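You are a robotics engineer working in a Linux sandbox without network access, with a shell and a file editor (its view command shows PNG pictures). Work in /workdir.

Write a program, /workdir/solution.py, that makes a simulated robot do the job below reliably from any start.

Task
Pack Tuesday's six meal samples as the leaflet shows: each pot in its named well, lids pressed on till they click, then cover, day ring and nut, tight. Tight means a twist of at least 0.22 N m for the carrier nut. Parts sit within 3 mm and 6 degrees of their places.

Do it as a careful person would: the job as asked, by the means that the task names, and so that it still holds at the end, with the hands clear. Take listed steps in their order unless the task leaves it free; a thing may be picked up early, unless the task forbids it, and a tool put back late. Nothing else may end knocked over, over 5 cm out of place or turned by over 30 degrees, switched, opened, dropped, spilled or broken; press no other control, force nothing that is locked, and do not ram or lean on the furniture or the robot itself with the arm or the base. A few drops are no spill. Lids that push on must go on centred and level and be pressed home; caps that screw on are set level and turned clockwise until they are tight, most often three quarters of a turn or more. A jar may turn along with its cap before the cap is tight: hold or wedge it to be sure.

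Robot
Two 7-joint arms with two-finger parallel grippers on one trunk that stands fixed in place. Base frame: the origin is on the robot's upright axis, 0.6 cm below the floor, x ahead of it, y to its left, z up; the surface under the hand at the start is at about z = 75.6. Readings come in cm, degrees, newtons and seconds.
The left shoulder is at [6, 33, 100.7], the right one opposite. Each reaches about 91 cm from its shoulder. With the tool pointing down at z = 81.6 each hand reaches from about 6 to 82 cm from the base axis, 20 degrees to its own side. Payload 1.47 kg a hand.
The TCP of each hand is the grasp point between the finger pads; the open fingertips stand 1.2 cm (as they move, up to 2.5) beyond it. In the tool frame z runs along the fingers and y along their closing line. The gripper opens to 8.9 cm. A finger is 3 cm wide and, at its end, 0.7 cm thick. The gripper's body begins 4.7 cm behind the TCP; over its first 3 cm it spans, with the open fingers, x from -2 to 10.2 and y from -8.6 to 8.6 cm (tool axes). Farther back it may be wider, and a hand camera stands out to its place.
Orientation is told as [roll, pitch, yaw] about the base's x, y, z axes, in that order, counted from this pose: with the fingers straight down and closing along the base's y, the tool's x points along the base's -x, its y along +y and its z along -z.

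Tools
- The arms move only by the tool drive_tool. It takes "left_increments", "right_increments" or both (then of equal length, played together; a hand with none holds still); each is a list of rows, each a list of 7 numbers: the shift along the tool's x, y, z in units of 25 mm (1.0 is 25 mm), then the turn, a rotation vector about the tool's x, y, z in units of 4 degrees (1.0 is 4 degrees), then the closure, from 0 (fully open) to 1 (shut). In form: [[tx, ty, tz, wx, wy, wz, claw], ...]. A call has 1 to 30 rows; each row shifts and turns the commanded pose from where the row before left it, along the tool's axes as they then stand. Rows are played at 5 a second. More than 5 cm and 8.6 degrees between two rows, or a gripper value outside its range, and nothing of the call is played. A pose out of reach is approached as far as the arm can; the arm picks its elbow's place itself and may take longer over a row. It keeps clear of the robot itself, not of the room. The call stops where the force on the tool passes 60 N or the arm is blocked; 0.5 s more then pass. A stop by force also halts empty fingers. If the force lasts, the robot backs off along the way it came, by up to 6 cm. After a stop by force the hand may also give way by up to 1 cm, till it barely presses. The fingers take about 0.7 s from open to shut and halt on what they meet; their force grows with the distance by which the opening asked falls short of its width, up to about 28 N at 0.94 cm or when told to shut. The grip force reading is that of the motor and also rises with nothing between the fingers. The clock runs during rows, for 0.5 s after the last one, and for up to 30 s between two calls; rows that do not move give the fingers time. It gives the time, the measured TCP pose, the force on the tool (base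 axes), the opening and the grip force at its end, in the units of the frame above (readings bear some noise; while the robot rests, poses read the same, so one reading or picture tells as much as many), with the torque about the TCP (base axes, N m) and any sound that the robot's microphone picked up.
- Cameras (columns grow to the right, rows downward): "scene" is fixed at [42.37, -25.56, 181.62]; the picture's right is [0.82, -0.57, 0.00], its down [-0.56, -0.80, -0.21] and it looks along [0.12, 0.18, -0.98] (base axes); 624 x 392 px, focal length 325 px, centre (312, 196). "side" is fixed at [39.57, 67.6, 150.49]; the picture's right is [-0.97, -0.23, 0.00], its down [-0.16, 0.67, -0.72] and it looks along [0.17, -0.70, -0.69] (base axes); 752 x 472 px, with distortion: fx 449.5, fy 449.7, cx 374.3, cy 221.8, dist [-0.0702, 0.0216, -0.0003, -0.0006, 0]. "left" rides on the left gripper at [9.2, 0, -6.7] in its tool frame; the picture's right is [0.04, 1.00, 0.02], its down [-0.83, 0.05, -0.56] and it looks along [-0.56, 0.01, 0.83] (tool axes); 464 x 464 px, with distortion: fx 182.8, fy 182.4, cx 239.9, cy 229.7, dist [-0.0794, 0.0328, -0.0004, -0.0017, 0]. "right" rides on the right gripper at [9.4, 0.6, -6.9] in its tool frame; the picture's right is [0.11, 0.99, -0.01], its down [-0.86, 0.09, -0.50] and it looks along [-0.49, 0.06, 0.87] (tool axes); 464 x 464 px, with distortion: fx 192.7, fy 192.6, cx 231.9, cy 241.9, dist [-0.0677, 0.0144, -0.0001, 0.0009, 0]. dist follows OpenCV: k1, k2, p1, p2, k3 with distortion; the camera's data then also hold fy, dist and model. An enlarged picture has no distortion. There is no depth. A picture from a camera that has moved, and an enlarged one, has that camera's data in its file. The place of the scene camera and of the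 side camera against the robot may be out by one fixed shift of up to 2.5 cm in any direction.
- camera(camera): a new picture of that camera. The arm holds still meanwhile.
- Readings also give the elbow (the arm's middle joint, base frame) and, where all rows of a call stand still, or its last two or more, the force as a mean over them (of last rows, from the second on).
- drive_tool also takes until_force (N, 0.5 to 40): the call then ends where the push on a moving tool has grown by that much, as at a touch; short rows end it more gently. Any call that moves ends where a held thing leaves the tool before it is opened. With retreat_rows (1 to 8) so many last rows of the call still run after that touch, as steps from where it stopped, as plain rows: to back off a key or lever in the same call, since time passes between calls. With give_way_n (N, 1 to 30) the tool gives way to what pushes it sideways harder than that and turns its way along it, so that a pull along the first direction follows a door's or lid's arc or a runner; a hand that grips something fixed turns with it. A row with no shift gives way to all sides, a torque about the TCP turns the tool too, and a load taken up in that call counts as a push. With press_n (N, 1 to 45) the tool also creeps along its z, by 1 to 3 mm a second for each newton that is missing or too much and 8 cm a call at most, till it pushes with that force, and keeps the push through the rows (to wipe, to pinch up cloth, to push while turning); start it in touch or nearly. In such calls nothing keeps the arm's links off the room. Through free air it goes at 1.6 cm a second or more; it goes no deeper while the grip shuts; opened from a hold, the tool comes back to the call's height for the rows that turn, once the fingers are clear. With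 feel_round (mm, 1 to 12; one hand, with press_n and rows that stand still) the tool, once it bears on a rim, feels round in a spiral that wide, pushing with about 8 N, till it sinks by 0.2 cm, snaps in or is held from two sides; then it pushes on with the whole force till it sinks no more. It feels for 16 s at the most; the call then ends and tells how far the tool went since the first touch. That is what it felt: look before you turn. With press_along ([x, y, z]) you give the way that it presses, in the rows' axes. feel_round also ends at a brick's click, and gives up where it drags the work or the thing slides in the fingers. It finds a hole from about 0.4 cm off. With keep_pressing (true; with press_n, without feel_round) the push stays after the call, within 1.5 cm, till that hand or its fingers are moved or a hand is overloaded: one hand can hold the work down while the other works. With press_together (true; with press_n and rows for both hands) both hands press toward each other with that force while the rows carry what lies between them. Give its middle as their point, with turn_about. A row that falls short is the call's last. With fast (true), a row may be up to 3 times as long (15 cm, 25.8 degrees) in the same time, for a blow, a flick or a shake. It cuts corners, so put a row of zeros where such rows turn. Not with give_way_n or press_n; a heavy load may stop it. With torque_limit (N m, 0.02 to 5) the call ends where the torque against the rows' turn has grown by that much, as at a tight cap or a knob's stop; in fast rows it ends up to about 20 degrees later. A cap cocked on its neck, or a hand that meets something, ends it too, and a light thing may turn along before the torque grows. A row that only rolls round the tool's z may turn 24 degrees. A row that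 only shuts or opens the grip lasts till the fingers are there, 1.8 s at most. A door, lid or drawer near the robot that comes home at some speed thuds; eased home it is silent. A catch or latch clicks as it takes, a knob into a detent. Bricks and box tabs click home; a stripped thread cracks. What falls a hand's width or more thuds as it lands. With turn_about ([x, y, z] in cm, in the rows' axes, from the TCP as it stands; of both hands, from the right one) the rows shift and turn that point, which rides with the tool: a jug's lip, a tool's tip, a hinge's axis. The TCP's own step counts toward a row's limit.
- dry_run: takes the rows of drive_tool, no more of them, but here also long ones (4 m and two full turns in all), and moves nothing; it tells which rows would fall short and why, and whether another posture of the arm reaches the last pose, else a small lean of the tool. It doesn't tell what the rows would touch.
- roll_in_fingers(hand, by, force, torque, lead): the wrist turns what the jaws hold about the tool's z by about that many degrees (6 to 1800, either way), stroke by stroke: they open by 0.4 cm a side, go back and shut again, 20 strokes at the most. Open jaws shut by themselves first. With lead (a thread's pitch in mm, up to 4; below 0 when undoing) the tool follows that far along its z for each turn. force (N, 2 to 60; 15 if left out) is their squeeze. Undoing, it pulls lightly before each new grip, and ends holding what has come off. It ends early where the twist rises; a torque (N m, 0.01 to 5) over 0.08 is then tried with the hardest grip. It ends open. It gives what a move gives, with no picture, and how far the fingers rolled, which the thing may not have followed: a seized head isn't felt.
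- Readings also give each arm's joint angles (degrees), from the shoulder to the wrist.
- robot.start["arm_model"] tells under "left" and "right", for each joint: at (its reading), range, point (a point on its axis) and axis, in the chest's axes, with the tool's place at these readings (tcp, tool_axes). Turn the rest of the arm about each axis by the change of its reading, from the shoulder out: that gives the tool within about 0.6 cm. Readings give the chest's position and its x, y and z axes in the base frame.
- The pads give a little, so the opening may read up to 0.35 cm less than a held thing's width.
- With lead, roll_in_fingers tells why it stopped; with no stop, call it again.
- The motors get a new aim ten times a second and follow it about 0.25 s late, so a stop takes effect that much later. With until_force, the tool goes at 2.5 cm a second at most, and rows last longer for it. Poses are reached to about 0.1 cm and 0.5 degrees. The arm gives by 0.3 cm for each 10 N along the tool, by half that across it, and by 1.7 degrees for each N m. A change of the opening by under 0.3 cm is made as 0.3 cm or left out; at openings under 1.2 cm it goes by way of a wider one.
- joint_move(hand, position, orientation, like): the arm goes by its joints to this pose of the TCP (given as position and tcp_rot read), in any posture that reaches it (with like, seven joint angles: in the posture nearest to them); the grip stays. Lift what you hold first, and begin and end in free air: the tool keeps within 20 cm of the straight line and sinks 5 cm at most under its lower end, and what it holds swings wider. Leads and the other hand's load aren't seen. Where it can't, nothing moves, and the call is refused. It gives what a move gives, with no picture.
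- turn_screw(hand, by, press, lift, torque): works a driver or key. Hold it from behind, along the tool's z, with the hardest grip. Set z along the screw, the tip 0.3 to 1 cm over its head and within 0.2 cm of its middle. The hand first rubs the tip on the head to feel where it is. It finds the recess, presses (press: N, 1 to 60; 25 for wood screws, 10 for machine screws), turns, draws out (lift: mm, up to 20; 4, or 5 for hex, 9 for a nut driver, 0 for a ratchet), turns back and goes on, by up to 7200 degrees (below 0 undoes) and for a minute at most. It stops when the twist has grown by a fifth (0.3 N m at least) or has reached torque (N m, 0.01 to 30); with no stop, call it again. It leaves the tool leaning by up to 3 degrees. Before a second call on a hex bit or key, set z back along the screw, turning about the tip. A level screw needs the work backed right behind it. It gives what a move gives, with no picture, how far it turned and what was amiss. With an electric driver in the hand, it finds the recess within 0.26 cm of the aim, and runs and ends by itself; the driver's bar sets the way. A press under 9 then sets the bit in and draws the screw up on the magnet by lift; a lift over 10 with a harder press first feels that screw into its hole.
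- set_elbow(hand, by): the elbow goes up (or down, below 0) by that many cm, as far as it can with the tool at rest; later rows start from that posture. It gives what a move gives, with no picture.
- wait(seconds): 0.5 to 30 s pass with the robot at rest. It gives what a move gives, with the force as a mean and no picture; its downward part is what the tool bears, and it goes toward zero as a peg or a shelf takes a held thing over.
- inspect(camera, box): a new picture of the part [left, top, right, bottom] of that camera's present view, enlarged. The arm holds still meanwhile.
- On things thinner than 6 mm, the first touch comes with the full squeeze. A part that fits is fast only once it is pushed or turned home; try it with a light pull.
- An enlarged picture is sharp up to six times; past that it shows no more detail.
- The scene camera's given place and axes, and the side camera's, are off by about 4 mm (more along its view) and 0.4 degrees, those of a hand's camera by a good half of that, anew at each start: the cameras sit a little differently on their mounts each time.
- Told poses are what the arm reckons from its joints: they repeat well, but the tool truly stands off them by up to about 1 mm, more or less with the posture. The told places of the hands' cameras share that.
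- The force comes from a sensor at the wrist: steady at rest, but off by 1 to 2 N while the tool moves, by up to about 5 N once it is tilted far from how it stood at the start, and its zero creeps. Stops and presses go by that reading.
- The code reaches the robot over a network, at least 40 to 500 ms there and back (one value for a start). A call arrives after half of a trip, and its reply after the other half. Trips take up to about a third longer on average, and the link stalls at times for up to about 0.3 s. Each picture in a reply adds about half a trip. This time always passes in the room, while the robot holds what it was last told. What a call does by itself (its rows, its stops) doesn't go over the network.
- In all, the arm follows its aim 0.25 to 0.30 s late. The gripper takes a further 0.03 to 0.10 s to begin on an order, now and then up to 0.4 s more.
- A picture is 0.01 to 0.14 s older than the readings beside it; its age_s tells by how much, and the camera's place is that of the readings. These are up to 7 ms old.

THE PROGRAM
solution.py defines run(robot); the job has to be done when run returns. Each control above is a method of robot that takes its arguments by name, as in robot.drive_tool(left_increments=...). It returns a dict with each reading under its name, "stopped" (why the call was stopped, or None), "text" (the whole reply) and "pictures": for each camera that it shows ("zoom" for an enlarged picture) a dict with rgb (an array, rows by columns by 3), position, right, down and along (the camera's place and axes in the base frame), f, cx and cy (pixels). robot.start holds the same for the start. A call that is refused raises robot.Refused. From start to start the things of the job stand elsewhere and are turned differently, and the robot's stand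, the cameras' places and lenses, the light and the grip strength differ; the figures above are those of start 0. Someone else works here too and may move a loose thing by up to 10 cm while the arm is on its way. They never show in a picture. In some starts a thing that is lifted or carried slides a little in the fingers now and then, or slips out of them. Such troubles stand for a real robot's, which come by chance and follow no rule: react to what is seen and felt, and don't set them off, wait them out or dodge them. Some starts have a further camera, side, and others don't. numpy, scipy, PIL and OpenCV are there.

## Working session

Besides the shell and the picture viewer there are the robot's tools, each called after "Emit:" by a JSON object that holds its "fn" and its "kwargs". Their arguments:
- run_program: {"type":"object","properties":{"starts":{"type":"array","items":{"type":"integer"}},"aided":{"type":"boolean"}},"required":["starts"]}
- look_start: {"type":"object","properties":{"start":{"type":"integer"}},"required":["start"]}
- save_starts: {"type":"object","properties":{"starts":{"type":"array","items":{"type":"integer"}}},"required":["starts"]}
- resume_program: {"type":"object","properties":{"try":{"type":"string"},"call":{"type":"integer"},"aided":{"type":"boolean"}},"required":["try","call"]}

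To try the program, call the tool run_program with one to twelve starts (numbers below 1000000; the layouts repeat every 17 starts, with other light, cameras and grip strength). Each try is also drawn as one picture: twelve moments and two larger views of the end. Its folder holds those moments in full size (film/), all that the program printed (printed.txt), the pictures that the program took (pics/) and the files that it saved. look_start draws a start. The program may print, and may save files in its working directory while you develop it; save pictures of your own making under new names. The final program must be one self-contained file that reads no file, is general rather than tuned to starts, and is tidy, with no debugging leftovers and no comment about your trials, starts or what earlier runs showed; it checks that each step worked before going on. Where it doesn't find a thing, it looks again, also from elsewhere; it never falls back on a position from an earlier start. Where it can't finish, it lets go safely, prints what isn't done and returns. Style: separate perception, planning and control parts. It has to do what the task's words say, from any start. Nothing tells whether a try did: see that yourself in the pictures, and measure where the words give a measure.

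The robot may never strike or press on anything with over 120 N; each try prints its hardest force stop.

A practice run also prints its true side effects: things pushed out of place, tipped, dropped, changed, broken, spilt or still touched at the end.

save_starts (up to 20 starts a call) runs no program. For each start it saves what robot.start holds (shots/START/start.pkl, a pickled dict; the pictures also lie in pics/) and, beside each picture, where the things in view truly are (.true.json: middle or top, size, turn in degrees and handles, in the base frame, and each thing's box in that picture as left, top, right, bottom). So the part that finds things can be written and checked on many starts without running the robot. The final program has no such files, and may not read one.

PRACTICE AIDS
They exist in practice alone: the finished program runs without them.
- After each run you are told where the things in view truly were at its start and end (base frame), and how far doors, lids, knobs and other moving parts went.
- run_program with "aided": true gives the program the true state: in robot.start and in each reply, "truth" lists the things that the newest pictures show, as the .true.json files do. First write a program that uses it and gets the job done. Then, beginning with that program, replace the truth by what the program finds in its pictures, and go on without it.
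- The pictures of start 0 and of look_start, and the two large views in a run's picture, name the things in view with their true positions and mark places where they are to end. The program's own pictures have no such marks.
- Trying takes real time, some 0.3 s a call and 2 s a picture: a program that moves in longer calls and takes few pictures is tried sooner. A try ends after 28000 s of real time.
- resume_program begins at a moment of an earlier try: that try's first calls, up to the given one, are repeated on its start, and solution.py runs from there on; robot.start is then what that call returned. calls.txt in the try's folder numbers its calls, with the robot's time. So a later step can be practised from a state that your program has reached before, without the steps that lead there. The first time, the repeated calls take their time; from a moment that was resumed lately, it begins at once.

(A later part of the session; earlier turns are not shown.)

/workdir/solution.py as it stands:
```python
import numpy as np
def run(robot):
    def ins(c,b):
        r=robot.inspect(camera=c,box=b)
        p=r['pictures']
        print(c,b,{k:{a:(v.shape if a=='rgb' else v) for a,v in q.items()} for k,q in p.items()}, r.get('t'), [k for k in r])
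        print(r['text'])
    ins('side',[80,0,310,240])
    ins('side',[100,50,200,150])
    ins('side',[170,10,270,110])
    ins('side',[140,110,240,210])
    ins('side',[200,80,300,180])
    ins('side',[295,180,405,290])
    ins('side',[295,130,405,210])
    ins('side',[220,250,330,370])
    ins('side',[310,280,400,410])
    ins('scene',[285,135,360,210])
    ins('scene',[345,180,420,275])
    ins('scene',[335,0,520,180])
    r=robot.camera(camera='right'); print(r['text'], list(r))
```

Emit:
{"fn": "run_program", "kwargs": {"starts": [0], "aided": true}}

```text
start 0: the program ran to its end; ended at 6 s after 13 calls; force stops 0; side effects: none; picture: runs/002_start0/film.png
truly, at the start (base frame, cm): sample carrier middle [62.3, -3.1, 81.9], turned -98.0 degrees; soup sample pot middle [59.2, -29.2, 79.1], turned -14.0 degrees; stew sample pot middle [62.4, 28.2, 79.1], turned 115.0 degrees; peas sample pot middle [61.2, 21.2, 79.1], turned 69.0 degrees; mash sample pot middle [57.7, -19.3, 79.1], turned 122.0 degrees; carrots sample pot middle [59.5, 13.5, 79.1], turned 99.0 degrees; berries sample pot middle [59.6, -36.0, 79.1], turned -124.0 degrees; carrier cover middle [74.6, 16.6, 77.0], turned 121.0 degrees; tuesday ring middle [66.3, -29.8, 76.7], turned -25.0 degrees; sample lid middle [52.7, 16.2, 76.9], turned -68.0 degrees; sample lid middle [51.9, 33.0, 76.9], turned -55.0 degrees; sample lid middle [54.1, 24.0, 76.9], turned -26.0 degrees; sample lid middle [47.2, -37.1, 76.9], turned -76.0 degrees; sample lid middle [48.4, -20.2, 76.9], turned -153.0 degrees; sample lid middle [48.8, -29.7, 76.9], turned -55.0 degrees; carrier nut middle [77.0, -22.6, 77.0], turned -87.0 degrees
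truly, at the end (base frame, cm): sample carrier middle [62.3, -3.1, 81.9], turned -98.0 degrees; soup sample pot middle [59.2, -29.2, 79.1], turned -14.0 degrees; stew sample pot middle [62.4, 28.2, 79.1], turned 115.0 degrees; peas sample pot middle [61.2, 21.2, 79.1], turned 69.0 degrees; mash sample pot middle [57.7, -19.3, 79.1], turned 122.0 degrees; carrots sample pot middle [59.5, 13.5, 79.1], turned 99.0 degrees; berries sample pot middle [59.6, -36.0, 79.1], turned -124.0 degrees; carrier cover middle [74.6, 16.6, 77.0], turned 121.0 degrees; tuesday ring middle [66.3, -29.8, 76.7], turned -25.0 degrees; sample lid middle [52.7, 16.2, 76.9], turned -68.0 degrees; sample lid middle [51.9, 33.0, 76.9], turned -55.0 degrees; sample lid middle [54.1, 24.0, 76.9], turned -26.0 degrees; sample lid middle [47.2, -37.1, 76.9], turned -76.0 degrees; sample lid middle [48.4, -20.2, 76.9], turned -153.0 degrees; sample lid middle [48.8, -29.7, 76.9], turned -55.0 degrees; carrier nut middle [77.0, -22.6, 77.0], turned -87.0 degrees
-0.7245]), 'along': array([ 0.1696, -0.7044, -0.6892]), 'f': 2637.7, 'cx': 519.1, 'cy': 540.6, 'age_s': 0.079, 'rgb': (472, 752, 3)}} None ['stopped', 'text', '5.87 times; it has an f, cx and cy of its own', 'truth', 'pictures']
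5.87 times; it has an f, cx and cy of its own
side [220, 250, 330, 370] {'zoom': {'position': array([ 39.57,  67.6 , 150.49]), 'right': array([-0.9722, -0.234 ,  0.    ]), 'down': array([-0.1613,  0.6701, -0.7245]), 'along': array([ 0.1696, -0.7044, -0.6892]), 'f': 1735.2, 'cx': 763.7, 'cy': -109.1, 'age_s': 0.081, 'rgb': (472, 752, 3)}} None ['stopped', 'text', '3.86 times; it has an f, cx and cy of its own', 'truth', 'pictures']
3.86 times; it has an f, cx and cy of its own
side [310, 280, 400, 410] {'zoom': {'position': array([ 39.57,  67.6 , 150.49]), 'right': array([-0.9722, -0.234 ,  0.    ]), 'down': array([-0.1613,  0.6701, -0.7245]), 'along': array([ 0.1696, -0.7044, -0.6892]), 'f': 1600.9, 'cx': 445.4, 'cy': -207.5, 'age_s': 0.083, 'rgb': (472, 752, 3)}} None ['stopped', 'text', '3.56 times; it has an f, cx and cy of its own', 'truth', 'pictures']
3.56 times; it has an f, cx and cy of its own
scene [285, 135, 360, 210] {'zoom': {'position': array([ 42.37, -25.56, 181.62]), 'right': array([ 0.8193, -0.5734,  0.    ]), 'down': array([-0.56  , -0.8002, -0.2146]), 'along': array([ 0.123 ,  0.1758, -0.9767]), 'f': 1700.0, 'cx': 257.1, 'cy': 318.8, 'age_s': 0.068, 'rgb': (392, 624, 3)}} None ['stopped', 'text', '5.23 times; it has an f, cx and cy of its own', 'truth', 'pictures']
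5.23 times; it has an f, cx and cy of its own
scene [345, 180, 420, 275] {'zoom': {'position': array([ 42.37, -25.56, 181.62]), 'right': array([ 0.8193, -0.5734,  0.    ]), 'down': array([-0.56  , -0.8002, -0.2146]), 'along': array([ 0.123 ,  0.1758, -0.9767]), 'f': 1342.1, 'cx': 21.1, 'cy': 66.0, 'age_s': 0.083, 'rgb': (392, 624, 3)}} None ['stopped', 'text', '4.13 times; it has an f, cx and cy of its own', 'truth', 'pictures']
4.13 times; it has an f, cx and cy of its own
scene [335, 0, 520, 180] {'zoom': {'position': array([ 42.37, -25.56, 181.62]), 'right': array([ 0.8193, -0.5734,  0.    ]), 'down': array([-0.56  , -0.8002, -0.2146]), 'along': array([ 0.123 ,  0.1758, -0.9767]), 'f': 708.3, 'cx': 60.5, 'cy': 426.8, 'age_s': 0.085, 'rgb': (392, 624, 3)}} None ['stopped', 'text', '2.18 times; it has an f, cx and cy of its own', 'truth', 'pictures']
2.18 times; it has an f, cx and cy of its own
taken ['stopped', 'text', 'taken', 'truth', 'pictures']
```

```bash
cd /workdir; ls -R runs/002_start0; cat runs/002_start0/calls.txt; cat > dev/mont.py <<'E'
import sys
from PIL import Image, ImageDraw
out=sys.argv[1]; cols=int(sys.argv[2]); fs=sys.argv[3:]
ims=[Image.open(f).convert('RGB') for f in fs]
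w=max(i.width for i in ims);h=max(i.height for i in ims)
rows=(len(ims)+cols-1)//cols
W=Image.new('RGB',(w*cols,h*rows))
for k,i in enumerate(ims):
    ImageDraw.Draw(i).text((2,2),fs[k].split('/')[-3][-9:]+'/'+fs[k].split('/')[-1] if fs[k].count('/')>1 else fs[k],fill=(255,255,0))
    W.paste(i,((k%cols)*w,(k//cols)*h))
if W.width>2000: W=W.resize((2000,W.height*2000//W.width),Image.LANCZOS)
W.save(out)
E
python3 dev/mont.py out/m2.png 2 $(ls runs/002_start0/pics/*zoom*.png | head -5 | tail -4)
```

```text
runs/002_start0:
calls.txt
film
film.png
pics
printed.txt
solution.py

runs/002_start0/film:
00_0s.png
01_0s.png
02_0s.png
03_5s.png
04_5s.png
05_5s.png
06_5s.png
07_5s.png
08_5s.png
09_6s.png
10_6s.png
11_6s.png

runs/002_start0/pics:
000_left.json
000_left.png
000_right.json
000_right.png
000_scene.json
000_scene.png
000_side.json
000_side.png
001_zoom.json
001_zoom.png
002_zoom.json
002_zoom.png
003_zoom.json
003_zoom.png
004_zoom.json
004_zoom.png
005_zoom.json
005_zoom.png
006_zoom.json
006_zoom.png
007_zoom.json
007_zoom.png
008_zoom.json
008_zoom.png
009_zoom.json
009_zoom.png
010_zoom.json
010_zoom.png
011_zoom.json
011_zoom.png
013_zoom.json
013_zoom.png
014_right.json
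014_right.png
1 0.2 s inspect
2 0.7 s inspect
3 1.2 s inspect
4 1.7 s inspect
5 2.2 s inspect
6 2.7 s inspect
7 3.2 s inspect
8 3.7 s inspect
9 4.2 s inspect
10 4.7 s inspect
11 5.1 s inspect
12 5.6 s inspect
13 6.1 s camera
```

View /workdir/out/m2.png

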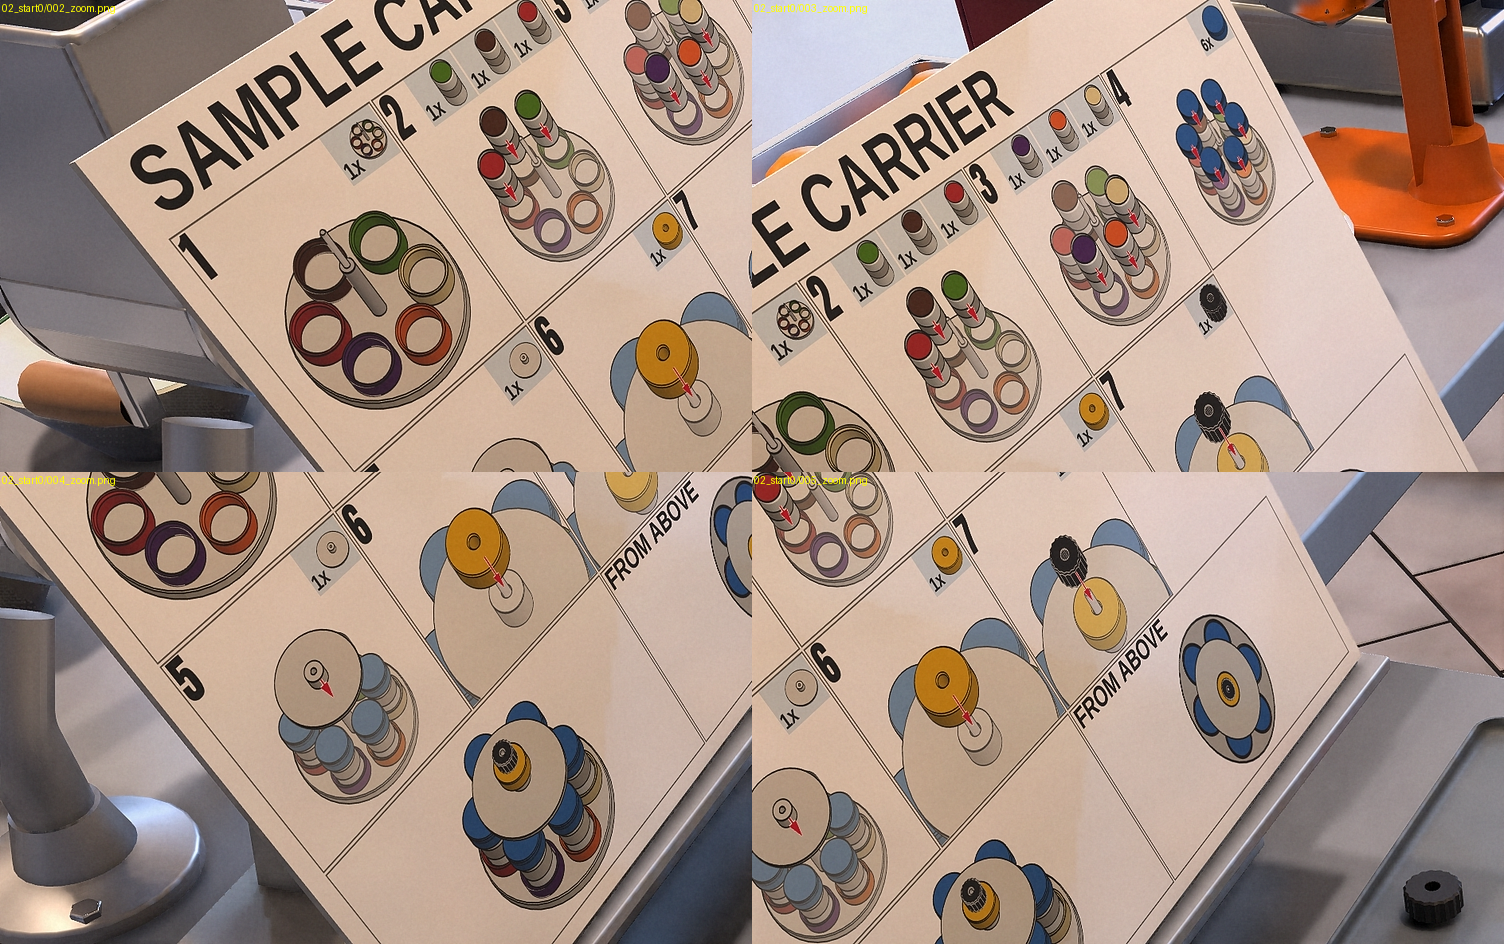

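```bash
cd /workdir; python3 dev/mont.py out/m2.png 2 runs/002_start0/pics/0{06,07,08,09,10,11}_zoom.png
```

```text
(no output)
```

View /workdir/out/m2.png

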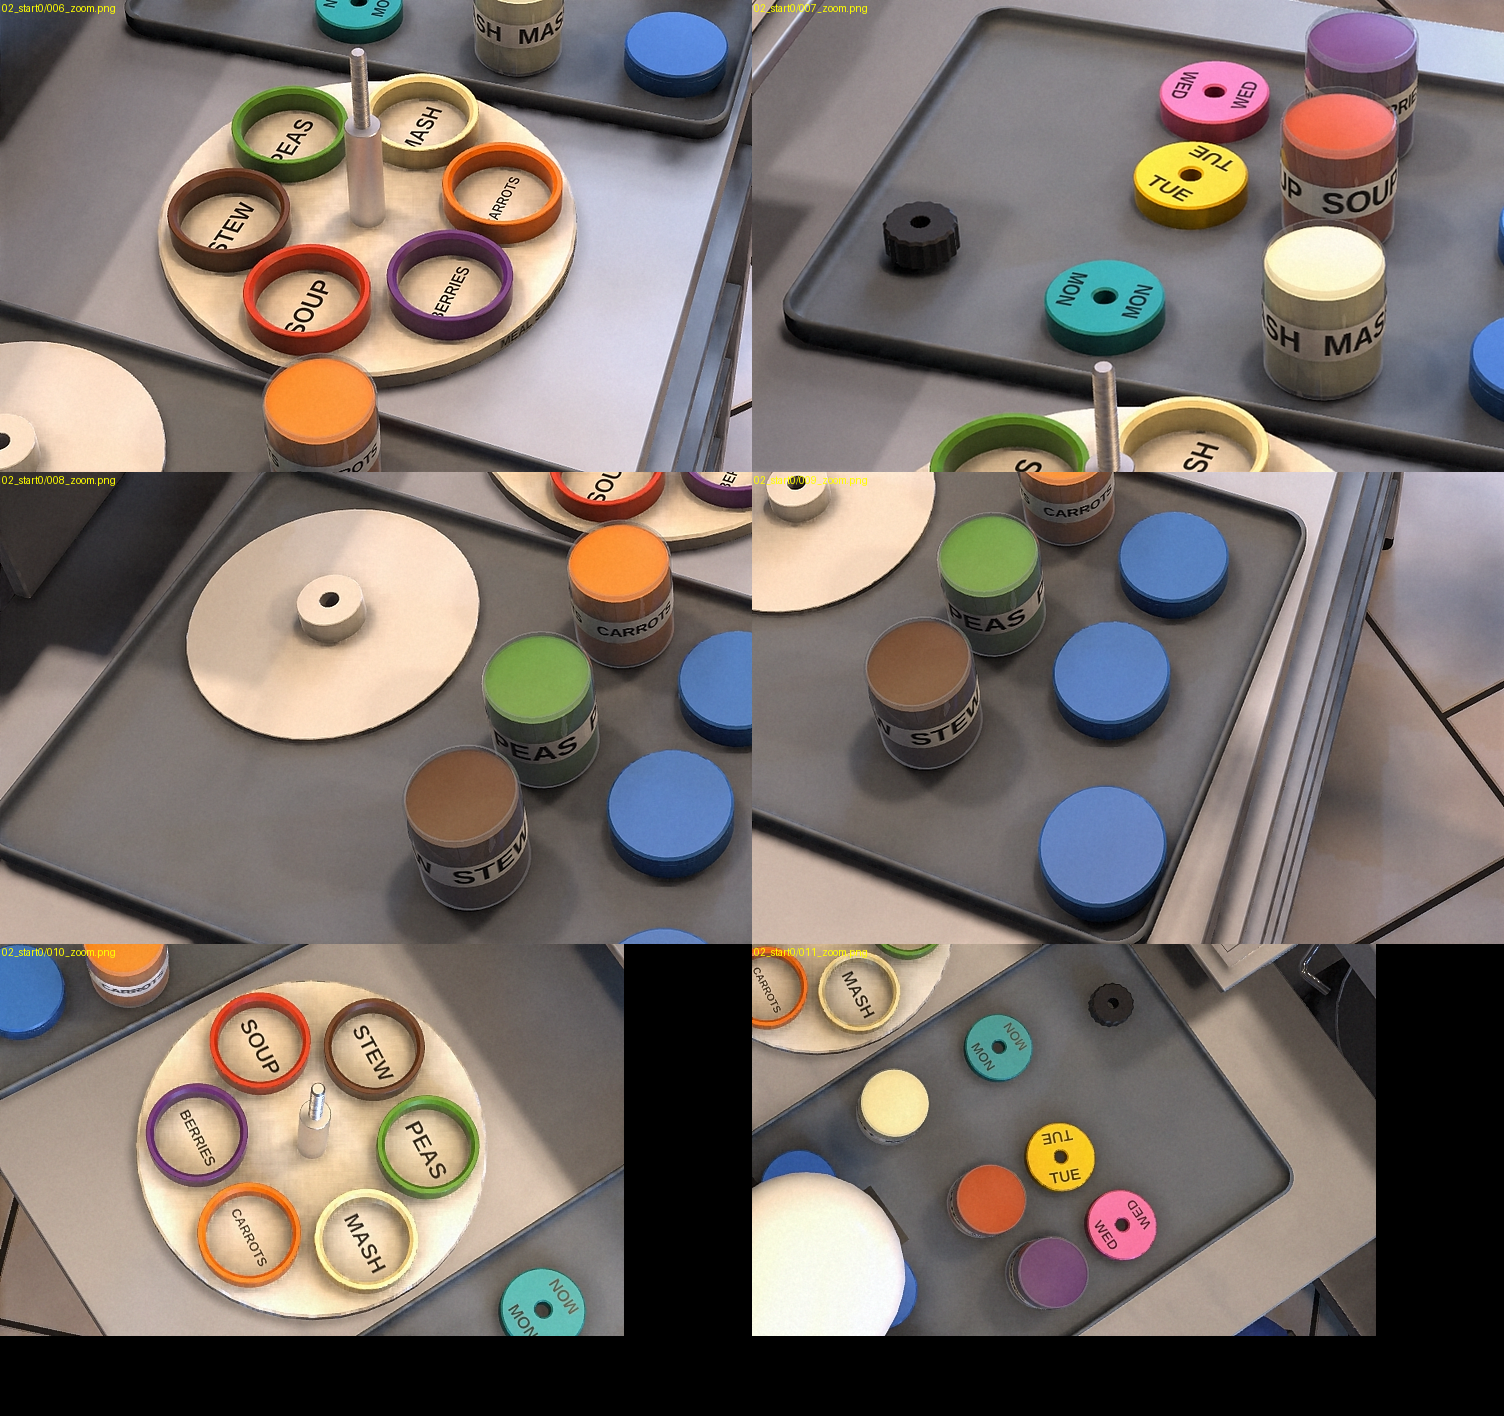

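Emit:
{"fn": "save_starts", "kwargs": {"starts": [20,21,22,23,24,25,26,27,28,29,30,31,32,33,34,35,36,37,38,39]}}

```text
shots/20: start.pkl, pics/000_scene.true.json, pics/000_right.true.json, pics/000_left.true.json, pics/000_side.true.json
shots/21: start.pkl, pics/000_scene.true.json, pics/000_right.true.json, pics/000_left.true.json, pics/000_side.true.json
shots/22: start.pkl, pics/000_scene.true.json, pics/000_right.true.json, pics/000_left.true.json, pics/000_side.true.json
shots/23: start.pkl, pics/000_scene.true.json, pics/000_right.true.json, pics/000_left.true.json, pics/000_side.true.json
shots/24: start.pkl, pics/000_scene.true.json, pics/000_right.true.json, pics/000_left.true.json, pics/000_side.true.json
shots/25: start.pkl, pics/000_scene.true.json, pics/000_right.true.json, pics/000_left.true.json, pics/000_side.true.json
shots/26: start.pkl, pics/000_scene.true.json, pics/000_right.true.json, pics/000_left.true.json, pics/000_side.true.json
shots/27: start.pkl, pics/000_scene.true.json, pics/000_right.true.json, pics/000_left.true.json, pics/000_side.true.json
shots/28: start.pkl, pics/000_scene.true.json, pics/000_right.true.json, pics/000_left.true.json, pics/000_side.true.json
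shots/29: start.pkl, pics/000_scene.true.json, pics/000_right.true.json, pics/000_left.true.json, pics/000_side.true.json
shots/30: start.pkl, pics/000_scene.true.json, pics/000_right.true.json, pics/000_left.true.json, pics/000_side.true.json
shots/31: start.pkl, pics/000_scene.true.json, pics/000_right.true.json, pics/000_left.true.json, pics/000_side.true.json
shots/32: start.pkl, pics/000_scene.true.json, pics/000_right.true.json, pics/000_left.true.json, pics/000_side.true.json
shots/33: start.pkl, pics/000_scene.true.json, pics/000_right.true.json, pics/000_left.true.json, pics/000_side.true.json
shots/34: start.pkl, pics/000_scene.true.json, pics/000_right.true.json, pics/000_left.true.json, pics/000_side.true.json
shots/35: start.pkl, pics/000_scene.true.json, pics/000_right.true.json, pics/000_left.true.json, pics/000_side.true.json
shots/36: start.pkl, pics/000_scene.true.json, pics/000_right.true.json, pics/000_left.true.json, pics/000_side.true.json
shots/37: start.pkl, pics/000_scene.true.json, pics/000_right.true.json, pics/000_left.true.json, pics/000_side.true.json
shots/38: start.pkl, pics/000_scene.true.json, pics/000_right.true.json, pics/000_left.true.json, pics/000_side.true.json
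shots/39: start.pkl, pics/000_scene.true.json, pics/000_right.true.json, pics/000_left.true.json, pics/000_side.true.json
```

Emit:
{"fn": "save_starts", "kwargs": {"starts": [1000,1001,1002,1003,1004,1005,1006,1007,1008,1009,51010,51011,51012,51013,51014,751015,751016,751017,751018,751019]}}

```text
shots/1000: start.pkl, pics/000_scene.true.json, pics/000_right.true.json, pics/000_left.true.json, pics/000_side.true.json
shots/1001: start.pkl, pics/000_scene.true.json, pics/000_right.true.json, pics/000_left.true.json, pics/000_side.true.json
shots/1002: start.pkl, pics/000_scene.true.json, pics/000_right.true.json, pics/000_left.true.json, pics/000_side.true.json
shots/1003: start.pkl, pics/000_scene.true.json, pics/000_right.true.json, pics/000_left.true.json, pics/000_side.true.json
shots/1004: start.pkl, pics/000_scene.true.json, pics/000_right.true.json, pics/000_left.true.json, pics/000_side.true.json
shots/1005: start.pkl, pics/000_scene.true.json, pics/000_right.true.json, pics/000_left.true.json, pics/000_side.true.json
shots/1006: start.pkl, pics/000_scene.true.json, pics/000_right.true.json, pics/000_left.true.json, pics/000_side.true.json
shots/1007: start.pkl, pics/000_scene.true.json, pics/000_right.true.json, pics/000_left.true.json, pics/000_side.true.json
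shots/1008: start.pkl, pics/000_scene.true.json, pics/000_right.true.json, pics/000_left.true.json, pics/000_side.true.json
shots/1009: start.pkl, pics/000_scene.true.json, pics/000_right.true.json, pics/000_left.true.json, pics/000_side.true.json
shots/51010: start.pkl, pics/000_scene.true.json, pics/000_right.true.json, pics/000_left.true.json, pics/000_side.true.json
shots/51011: start.pkl, pics/000_scene.true.json, pics/000_right.true.json, pics/000_left.true.json, pics/000_side.true.json
shots/51012: start.pkl, pics/000_scene.true.json, pics/000_right.true.json, pics/000_left.true.json, pics/000_side.true.json
shots/51013: start.pkl, pics/000_scene.true.json, pics/000_right.true.json, pics/000_left.true.json, pics/000_side.true.json
shots/51014: start.pkl, pics/000_scene.true.json, pics/000_right.true.json, pics/000_left.true.json, pics/000_side.true.json
shots/751015: start.pkl, pics/000_scene.true.json, pics/000_right.true.json, pics/000_left.true.json, pics/000_side.true.json
shots/751016: start.pkl, pics/000_scene.true.json, pics/000_right.true.json, pics/000_left.true.json, pics/000_side.true.json
shots/751017: start.pkl, pics/000_scene.true.json, pics/000_right.true.json, pics/000_left.true.json, pics/000_side.true.json
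shots/751018: start.pkl, pics/000_scene.true.json, pics/000_right.true.json, pics/000_left.true.json, pics/000_side.true.json
shots/751019: start.pkl, pics/000_scene.true.json, pics/000_right.true.json, pics/000_left.true.json, pics/000_side.true.json
```

```bash
cd /workdir; cat > dev/stats.py <<'E'
import json,glob,pickle,sys,os,numpy as np
for s in sorted(map(int,os.listdir('shots')),key=lambda s:(s%17,s)):
    T={}
    for f in glob.glob(f'shots/{s}/pics/*.true.json'):
        for t in json.load(open(f))['things']:
            T[(t['name'],tuple(t['centre']))]=t
    d=pickle.load(open(f'shots/{s}/start.pkl','rb'))
    g=lambda n:[t for t in T.values() if t['name'].startswith(n)]
    c=g('sample carrier')[0]
    pots=sorted([t for t in T.values() if 'pot' in t['name']],key=lambda t:-t['centre'][1])
    print(s%17,s,len(T),'side' in d['pictures'],c['centre'][:2],c['foot_top_z'][0],c['size'][0],c['yaw'],''.join(p['name'][:2]+' ' for p in pots),'cov',g('carrier cover')[0]['centre'][:2],'nut',[t['centre'][:2] for t in g('carrier nut')],'ring',[t['centre'][:2] for t in g('tues')],[ (t['name'],t['tilt']) for t in T.values() if t['tilt']])
E
python3 dev/stats.py
```

```text
0 0 16 True [62.3, -3.1] 75.6 22.4 -98.0 st pe ca ma so be  cov [74.6, 16.6] nut [[77.0, -22.6]] ring [[66.3, -29.8]] []
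0 17 16 True [62.3, -3.1] 75.6 22.4 -98.0 st pe ca ma so be  cov [74.6, 16.6] nut [[77.0, -22.6]] ring [[66.3, -29.8]] []
0 34 16 True [62.3, -3.1] 75.6 22.4 -98.0 st pe ca ma so be  cov [74.6, 16.6] nut [[77.0, -22.6]] ring [[66.3, -29.8]] []
0 1003 16 True [62.3, -3.1] 75.6 22.4 -98.0 st pe ca ma so be  cov [74.6, 16.6] nut [[77.0, -22.6]] ring [[66.3, -29.8]] []
1 1 16 True [57.4, 19.5] 74.2 20.6 -73.0 be pe ca so st ma  cov [59.6, 43.7] nut [[66.9, 0.6]] ring [[61.3, -5.5]] []
1 18 16 True [57.4, 19.5] 74.2 20.6 -73.0 be pe ca so st ma  cov [59.6, 43.7] nut [[66.9, 0.6]] ring [[61.3, -5.5]] []
1 35 16 True [57.4, 19.5] 74.2 20.6 -73.0 be pe ca so st ma  cov [59.6, 43.7] nut [[66.9, 0.6]] ring [[61.3, -5.5]] []
1 1004 16 True [57.4, 19.5] 74.2 20.6 -73.0 be pe ca so st ma  cov [59.6, 43.7] nut [[66.9, 0.6]] ring [[61.3, -5.5]] []
2 2 16 True [46.7, 13.0] 75.6 20.9 -84.0 be so st pe ca ma  cov [59.7, 35.2] nut [[61.0, -6.2]] ring [[57.7, -12.2]] []
2 19 16 True [46.7, 13.0] 75.6 20.9 -84.0 be so st pe ca ma  cov [59.7, 35.2] nut [[61.0, -6.2]] ring [[57.7, -12.2]] []
2 36 16 True [46.7, 13.0] 75.6 20.9 -84.0 be so st pe ca ma  cov [59.7, 35.2] nut [[61.0, -6.2]] ring [[57.7, -12.2]] []
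2 1005 16 True [46.7, 13.0] 75.6 20.9 -84.0 be so st pe ca ma  cov [59.7, 35.2] nut [[61.0, -6.2]] ring [[57.7, -12.2]] []
3 3 16 True [56.3, 1.9] 74.1 22.5 -108.0 so be st ca pe ma  cov [67.8, 23.1] nut [[72.2, -18.1]] ring [[61.2, -25.1]] []
3 20 16 True [56.3, 1.9] 74.1 22.5 -108.0 so be st ca pe ma  cov [67.8, 23.1] nut [[72.2, -18.1]] ring [[61.2, -25.1]] []
3 37 16 True [56.3, 1.9] 74.1 22.5 -108.0 so be st ca pe ma  cov [67.8, 23.1] nut [[72.2, -18.1]] ring [[61.2, -25.1]] []
3 1006 16 True [56.3, 1.9] 74.1 22.5 -108.0 so be st ca pe ma  cov [67.8, 23.1] nut [[72.2, -18.1]] ring [[61.2, -25.1]] []
4 4 16 True [64.9, 6.5] 74.9 22.4 -86.0 pe be ma ca so st  cov [76.4, 27.0] nut [[77.0, -18.0]] ring [[69.1, -19.2]] []
4 21 16 True [64.9, 6.5] 74.9 22.4 -86.0 pe be ma ca so st  cov [76.4, 27.0] nut [[77.0, -18.0]] ring [[69.1, -19.2]] []
4 38 16 True [64.9, 6.5] 74.9 22.4 -86.0 pe be ma ca so st  cov [76.4, 27.0] nut [[77.0, -18.0]] ring [[69.1, -19.2]] []
4 1007 16 True [64.9, 6.5] 74.9 22.4 -86.0 pe be ma ca so st  cov [76.4, 27.0] nut [[77.0, -18.0]] ring [[69.1, -19.2]] []
5 5 16 True [47.5, 8.4] 74.0 22.3 -101.0 pe st ma ca be so  cov [55.6, 31.7] nut [[64.9, -10.5]] ring [[56.0, -16.7]] []
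5 22 16 True [47.5, 8.4] 74.0 22.3 -101.0 pe st ma ca be so  cov [55.6, 31.7] nut [[64.9, -10.5]] ring [[56.0, -16.7]] []
5 39 16 True [47.5, 8.4] 74.0 22.3 -101.0 pe st ma ca be so  cov [55.6, 31.7] nut [[64.9, -10.5]] ring [[56.0, -16.7]] []
5 1008 16 True [47.5, 8.4] 74.0 22.3 -101.0 pe st ma ca be so  cov [55.6, 31.7] nut [[64.9, -10.4]] ring [[56.0, -16.7]] []
6 6 16 True [55.7, 1.1] 74.9 22.8 -93.0 so pe ca st be ma  cov [66.0, 25.6] nut [[66.5, -21.4]] ring [[59.1, -25.0]] []
6 23 16 True [55.7, 1.1] 74.9 22.8 -93.0 so pe ca st be ma  cov [66.0, 25.6] nut [[66.5, -21.4]] ring [[59.1, -25.0]] []
6 1009 16 True [55.7, 1.1] 74.9 22.8 -93.0 so pe ca st be ma  cov [66.0, 25.6] nut [[66.5, -21.4]] ring [[59.1, -25.0]] []
6 751015 16 True [55.7, 1.1] 74.9 22.8 -93.0 so pe ca st be ma  cov [66.0, 25.6] nut [[66.5, -21.4]] ring [[59.1, -25.0]] []
7 7 16 True [62.6, 14.9] 75.9 22.8 -87.0 st be so pe ca ma  cov [70.3, 41.3] nut [[76.6, -4.4]] ring [[71.5, -9.3]] []
7 24 16 True [62.6, 14.9] 75.9 22.8 -87.0 st be so pe ca ma  cov [70.4, 41.3] nut [[76.6, -4.4]] ring [[71.5, -9.3]] []
7 751016 16 True [62.6, 14.9] 75.9 22.8 -87.0 st be so pe ca ma  cov [70.4, 41.3] nut [[76.6, -4.4]] ring [[71.5, -9.3]] []
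8 8 16 True [54.3, 4.3] 74.6 22.4 4.0 so ca ma be pe st  cov [60.7, 29.4] nut [[64.8, -19.0]] ring [[57.8, -22.1]] []
8 25 16 True [54.3, 4.3] 74.6 22.4 4.0 so ca ma be pe st  cov [60.7, 29.4] nut [[64.8, -19.0]] ring [[57.8, -22.1]] []
8 751017 16 True [54.3, 4.3] 74.6 22.4 4.0 so ca ma be pe st  cov [60.7, 29.4] nut [[64.8, -19.0]] ring [[57.8, -22.1]] []
9 9 16 True [65.6, 12.2] 76.0 22.0 -85.0 ma pe st so ca be  cov [74.3, 36.5] nut [[76.0, -9.5]] ring [[69.6, -12.7]] []
9 26 16 True [65.6, 12.2] 76.0 22.0 -85.0 ma pe st so ca be  cov [74.3, 36.5] nut [[76.0, -9.5]] ring [[69.6, -12.7]] []
9 751018 16 True [65.6, 12.2] 76.0 22.0 -85.0 ma pe st so ca be  cov [74.3, 36.5] nut [[76.0, -9.5]] ring [[69.6, -12.7]] []
10 10 16 True [54.6, 9.2] 74.6 19.8 -98.0 ca st ma so pe be  cov [63.9, 32.5] nut [[65.6, -14.6]] ring [[59.4, -16.0]] []
10 27 16 True [54.6, 9.2] 74.6 19.8 -98.0 ca st ma so pe be  cov [63.9, 32.5] nut [[65.6, -14.6]] ring [[59.4, -16.0]] []
10 51010 16 True [54.6, 9.2] 74.6 19.8 -98.0 ca st ma so pe be  cov [63.9, 32.5] nut [[65.6, -14.6]] ring [[59.4, -16.0]] []
10 751019 16 True [54.6, 9.2] 74.6 19.8 -98.0 ca st ma so pe be  cov [63.9, 32.5] nut [[65.6, -14.6]] ring [[59.4, -16.0]] []
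11 11 16 True [62.6, 11.5] 75.7 22.3 -90.0 st be pe ca ma so  cov [72.7, 35.4] nut [[77.7, -11.1]] ring [[69.5, -16.2]] []
11 28 16 True [62.6, 11.5] 75.7 22.3 -90.0 st be pe ca ma so  cov [72.7, 35.4] nut [[77.7, -11.1]] ring [[69.5, -16.2]] []
11 51011 16 True [62.6, 11.5] 75.7 22.3 -90.0 st be pe ca ma so  cov [72.7, 35.4] nut [[77.7, -11.1]] ring [[69.5, -16.2]] []
12 12 16 True [57.0, 16.1] 75.9 19.7 -90.0 so be ma ca pe st  cov [65.9, 43.2] nut [[72.0, -8.9]] ring [[62.5, -11.6]] []
12 29 16 True [56.9, 16.1] 75.9 19.7 -90.0 so be ma ca pe st  cov [65.9, 43.2] nut [[72.0, -8.9]] ring [[62.5, -11.5]] []
12 51012 16 True [57.0, 16.1] 75.9 19.7 -90.0 so be ma ca pe st  cov [65.9, 43.2] nut [[72.0, -8.9]] ring [[62.5, -11.6]] []
13 13 16 True [48.8, -3.4] 75.4 20.1 -101.0 be ma ca pe st so  cov [62.6, 22.4] nut [[60.5, -22.5]] ring [[55.4, -26.7]] []
13 30 16 True [48.8, -3.4] 75.4 20.1 -101.0 be ma ca pe st so  cov [62.6, 22.5] nut [[60.5, -22.5]] ring [[55.5, -26.7]] []
13 51013 16 True [48.8, -3.4] 75.4 20.1 -101.0 be ma ca pe st so  cov [62.6, 22.5] nut [[60.5, -22.5]] ring [[55.5, -26.7]] []
14 14 16 True [54.8, 1.8] 75.9 21.8 -87.0 so ma st ca be pe  cov [63.2, 28.1] nut [[73.2, -20.8]] ring [[63.7, -24.6]] []
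14 31 16 True [54.8, 1.8] 75.9 21.8 -87.0 so ma st ca be pe  cov [63.2, 28.1] nut [[73.2, -20.8]] ring [[63.7, -24.6]] []
14 1000 16 True [54.8, 1.8] 75.9 21.8 -87.0 so ma st ca be pe  cov [63.2, 28.1] nut [[73.2, -20.8]] ring [[63.7, -24.6]] []
14 51014 16 True [54.8, 1.8] 75.9 21.8 -87.0 so ma st ca be pe  cov [63.2, 28.1] nut [[73.2, -20.8]] ring [[63.7, -24.6]] []
15 15 16 True [66.0, 10.1] 74.9 19.7 -106.0 pe st ma be so ca  cov [70.3, 32.6] nut [[74.8, -10.0]] ring [[69.8, -15.1]] []
15 32 16 True [66.0, 10.1] 74.9 19.7 -106.0 pe st ma be so ca  cov [70.3, 32.6] nut [[74.8, -10.0]] ring [[69.8, -15.1]] []
15 1001 16 True [66.0, 10.1] 74.9 19.7 -106.0 pe st ma be so ca  cov [70.3, 32.6] nut [[74.8, -10.0]] ring [[69.8, -15.1]] []
16 16 16 True [47.3, 10.3] 75.3 22.1 -97.0 ca st ma so be pe  cov [56.6, -21.4] nut [[61.1, 41.0]] ring [[55.1, 34.3]] []
16 33 16 True [47.3, 10.3] 75.3 22.1 -97.0 ca st ma so be pe  cov [56.6, -21.4] nut [[61.1, 41.0]] ring [[55.1, 34.3]] []
16 1002 16 True [47.3, 10.3] 75.3 22.1 -97.0 ca st ma so be pe  cov [56.6, -21.4] nut [[61.1, 41.0]] ring [[55.1, 34.3]] []
```

```bash
cd /workdir; python3 -c "
from PIL import Image
W=Image.new('RGB',(624*3,392*3))
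for i,s in enumerate([10,11,12,13,14,15,16,33,25]):
    W.paste(Image.open(f'shots/{s}/pics/000_scene.png').resize((624,392)),((i%3)*624,(i//3)*392))
W.save('out/m1.png')"
```

```text
(no output)
```

View /workdir/out/m1.png

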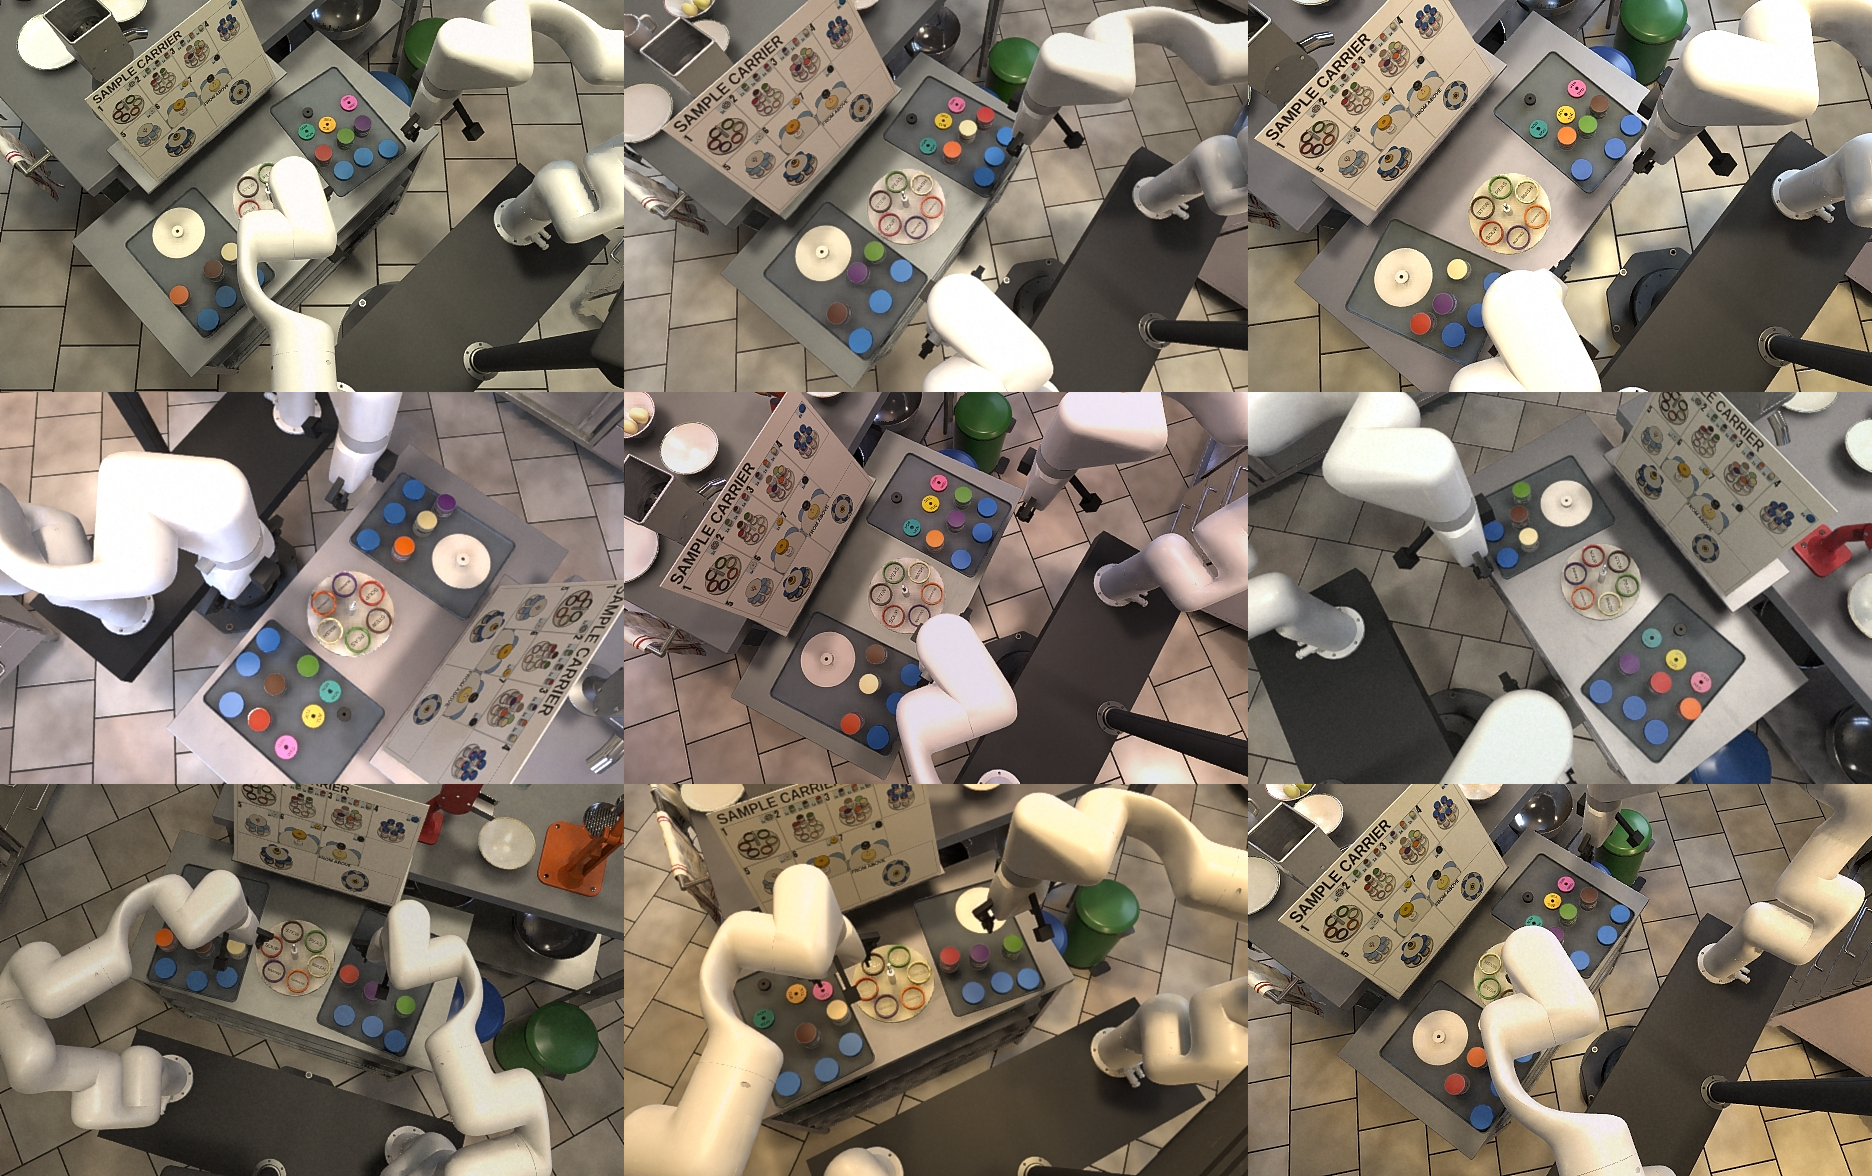

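```bash
cd /workdir; cat > dev/base.py <<'E'
import numpy as np, cv2, pickle, json
from scipy.spatial.transform import Rotation as Rot
DOWN=np.diag([-1.,1.,-1.])
def orient(yaw,pitch=0.,roll=0.):
    return Rot.from_euler('xyz',[roll,pitch,yaw],degrees=True).as_matrix()@DOWN
def tip_beyond(w):
    return 5.91+np.sqrt(5.5**2-(w/2-0.9)**2)+6.05-14.98
class Arm:
    def __init__(s,robot,side):
        s.robot=robot;s.side=side;s.take(robot.start);s.claw=1-s.w/8.9 if s.w<8.7 else 0
    def take(s,r):
        k=s.side
        s.p=np.array(r[k+'_position']);a=r[k+'_tcp_rot'];s.rot=a;s.R=orient(a[2],a[1],a[0]);s.w=r[k+'_grip_width'];s.f=np.array(r[k+'_ft_force']);s.r=r
    def show(s,tag=''):
        r=s.r;k=s.side
        extra=[l for l in r['text'].split('\n') if not l.startswith(('left_','right_','chest','t:'))]
        print(tag,k,'t',r.get('t'),s.p,s.rot,'F',s.f,'T',r[k+'_ft_torque'],'w',s.w,r[k+'_finger_force'],'q',r[k+'_joint angles'],r['stopped'],extra,list(r.get('pictures',{})))
    def drive(s,rows,tag='',**kw):
        r=s.robot.drive_tool(**{s.side+'_increments':[[float(x) for x in row] for row in rows]},**kw);s.take(r);s.show(tag);return r
    def rows(s,p,R,step=4.,turn=7.,p0=None,R0=None):
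        p0=s.p if p0 is None else p0;R0=s.R if R0 is None else R0
        p=np.array(p,float);rv=Rot.from_matrix(R0.T@R).as_rotvec()
        n=max(1,int(np.ceil(max(np.linalg.norm(p-p0)/step,np.degrees(np.linalg.norm(rv))/turn))))
        out=[]
        for i in range(n):
            Ri=R0@Rot.from_rotvec(rv*i/n).as_matrix()
            out.append([*(Ri.T@(p-p0)/n/2.5),*(np.degrees(rv)/n/4),s.claw])
        return out
    def move(s,p,R=None,step=4.,tag='move',**kw):
        R=s.R if R is None else R
        rows=s.rows(p,R,step)
        for i in range(0,len(rows),30): r=s.drive(rows[i:i+30],tag+str(np.round(p,2)),**kw)
        return r
    def grip(s,w,n=1):
        s.claw=float(np.clip(1-w/8.9,0,1));return s.drive([[0,0,0,0,0,0,s.claw]]*n,'grip %.2f'%w)
def project(c,P):
    d=np.asarray(P,float)-np.asarray(c['position'])
    z=d@np.asarray(c['along']);x=d@np.asarray(c['right'])/z;y=d@np.asarray(c['down'])/z
    if 'dist' in c:
        k1,k2,p1,p2,k3=c['dist'];r2=x*x+y*y;g=1+r2*(k1+r2*(k2+r2*k3))
        x,y=x*g+2*p1*x*y+p2*(r2+2*x*x),y*g+p1*(r2+2*y*y)+2*p2*x*y
    return np.stack([c['f']*x+c['cx'],c.get('fy',c['f'])*y+c['cy']],-1)
class Eye:
    def __init__(s,robot,arm,first=None):
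        s.robot=robot;s.arm=arm
        c=robot.start['pictures'].get(arm.side) if robot.start.get('pictures') else None
        if c is None: c=robot.camera(camera=arm.side)['pictures'][arm.side]
        s.c=c;s.off=arm.R.T@(c['position']-arm.p);s.ax={k:arm.R.T@c[k] for k in('right','down','along')}
    def now(s):
        c=dict(s.c);a=s.arm;c['position']=a.p+a.R@s.off
        for k in s.ax:c[k]=a.R@s.ax[k]
        return c
    def zoom(s,P,rad):
        c=s.now();P=np.array(P,float)
        uv=project(c,[P+rad*np.array(d) for d in[(1,0,0),(-1,0,0),(0,1,0),(0,-1,0),(.7,.7,0),(-.7,.7,0),(.7,-.7,0),(-.7,-.7,0)]])
        b=np.clip(np.r_[uv.min(0),uv.max(0)],0,464)
        return s.robot.inspect(camera=s.arm.side,box=[int(x) for x in b])
def things(r,name): return [t for t in r['truth'] if name in t['name']]
E
cat > dev/e1.py <<'E'
def run(robot):
    print(type(robot.start['truth']), str(robot.start['truth'])[:300])
    L=Arm(robot,'left');Rr=Arm(robot,'right');EL=Eye(robot,L);ER=Eye(robot,Rr)
    c=np.array(things(robot.start,'sample carrier')[0]['centre']);c[2]=78
    for yaw,z,off in[(0,98,(0,0)),(60,98,(0,0)),(120,98,(0,0)),(180,98,(0,0)),(90,93,(0,6)),(0,93,(-8,0))]:
        L.move([c[0]+off[0],c[1]+off[1],z],orient(yaw))
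        robot.camera(camera='left');EL.zoom(c,12)
    L.grip(0);robot.camera(camera='left');L.grip(6);robot.camera(camera='left');L.grip(8.9)
    L.move([55,24,100],orient(0));robot.camera(camera='left')
    Rr.move([55,-26,100],orient(0));robot.camera(camera='right')
    for p,R in[([77,-22.6,79],orient(0)),([77,-5,79],orient(0)),([77,-5,79],orient(20,-15)),([62,-3,85],orient(60)),([62,-3,85],orient(-120))]:
        r=robot.dry_run(right_increments=[[float(x) for x in row] for row in Rr.rows(p,R,10,20)]);print(p,r)
E
cat dev/base.py dev/e1.py > solution.py
```

```text
(no output)
```

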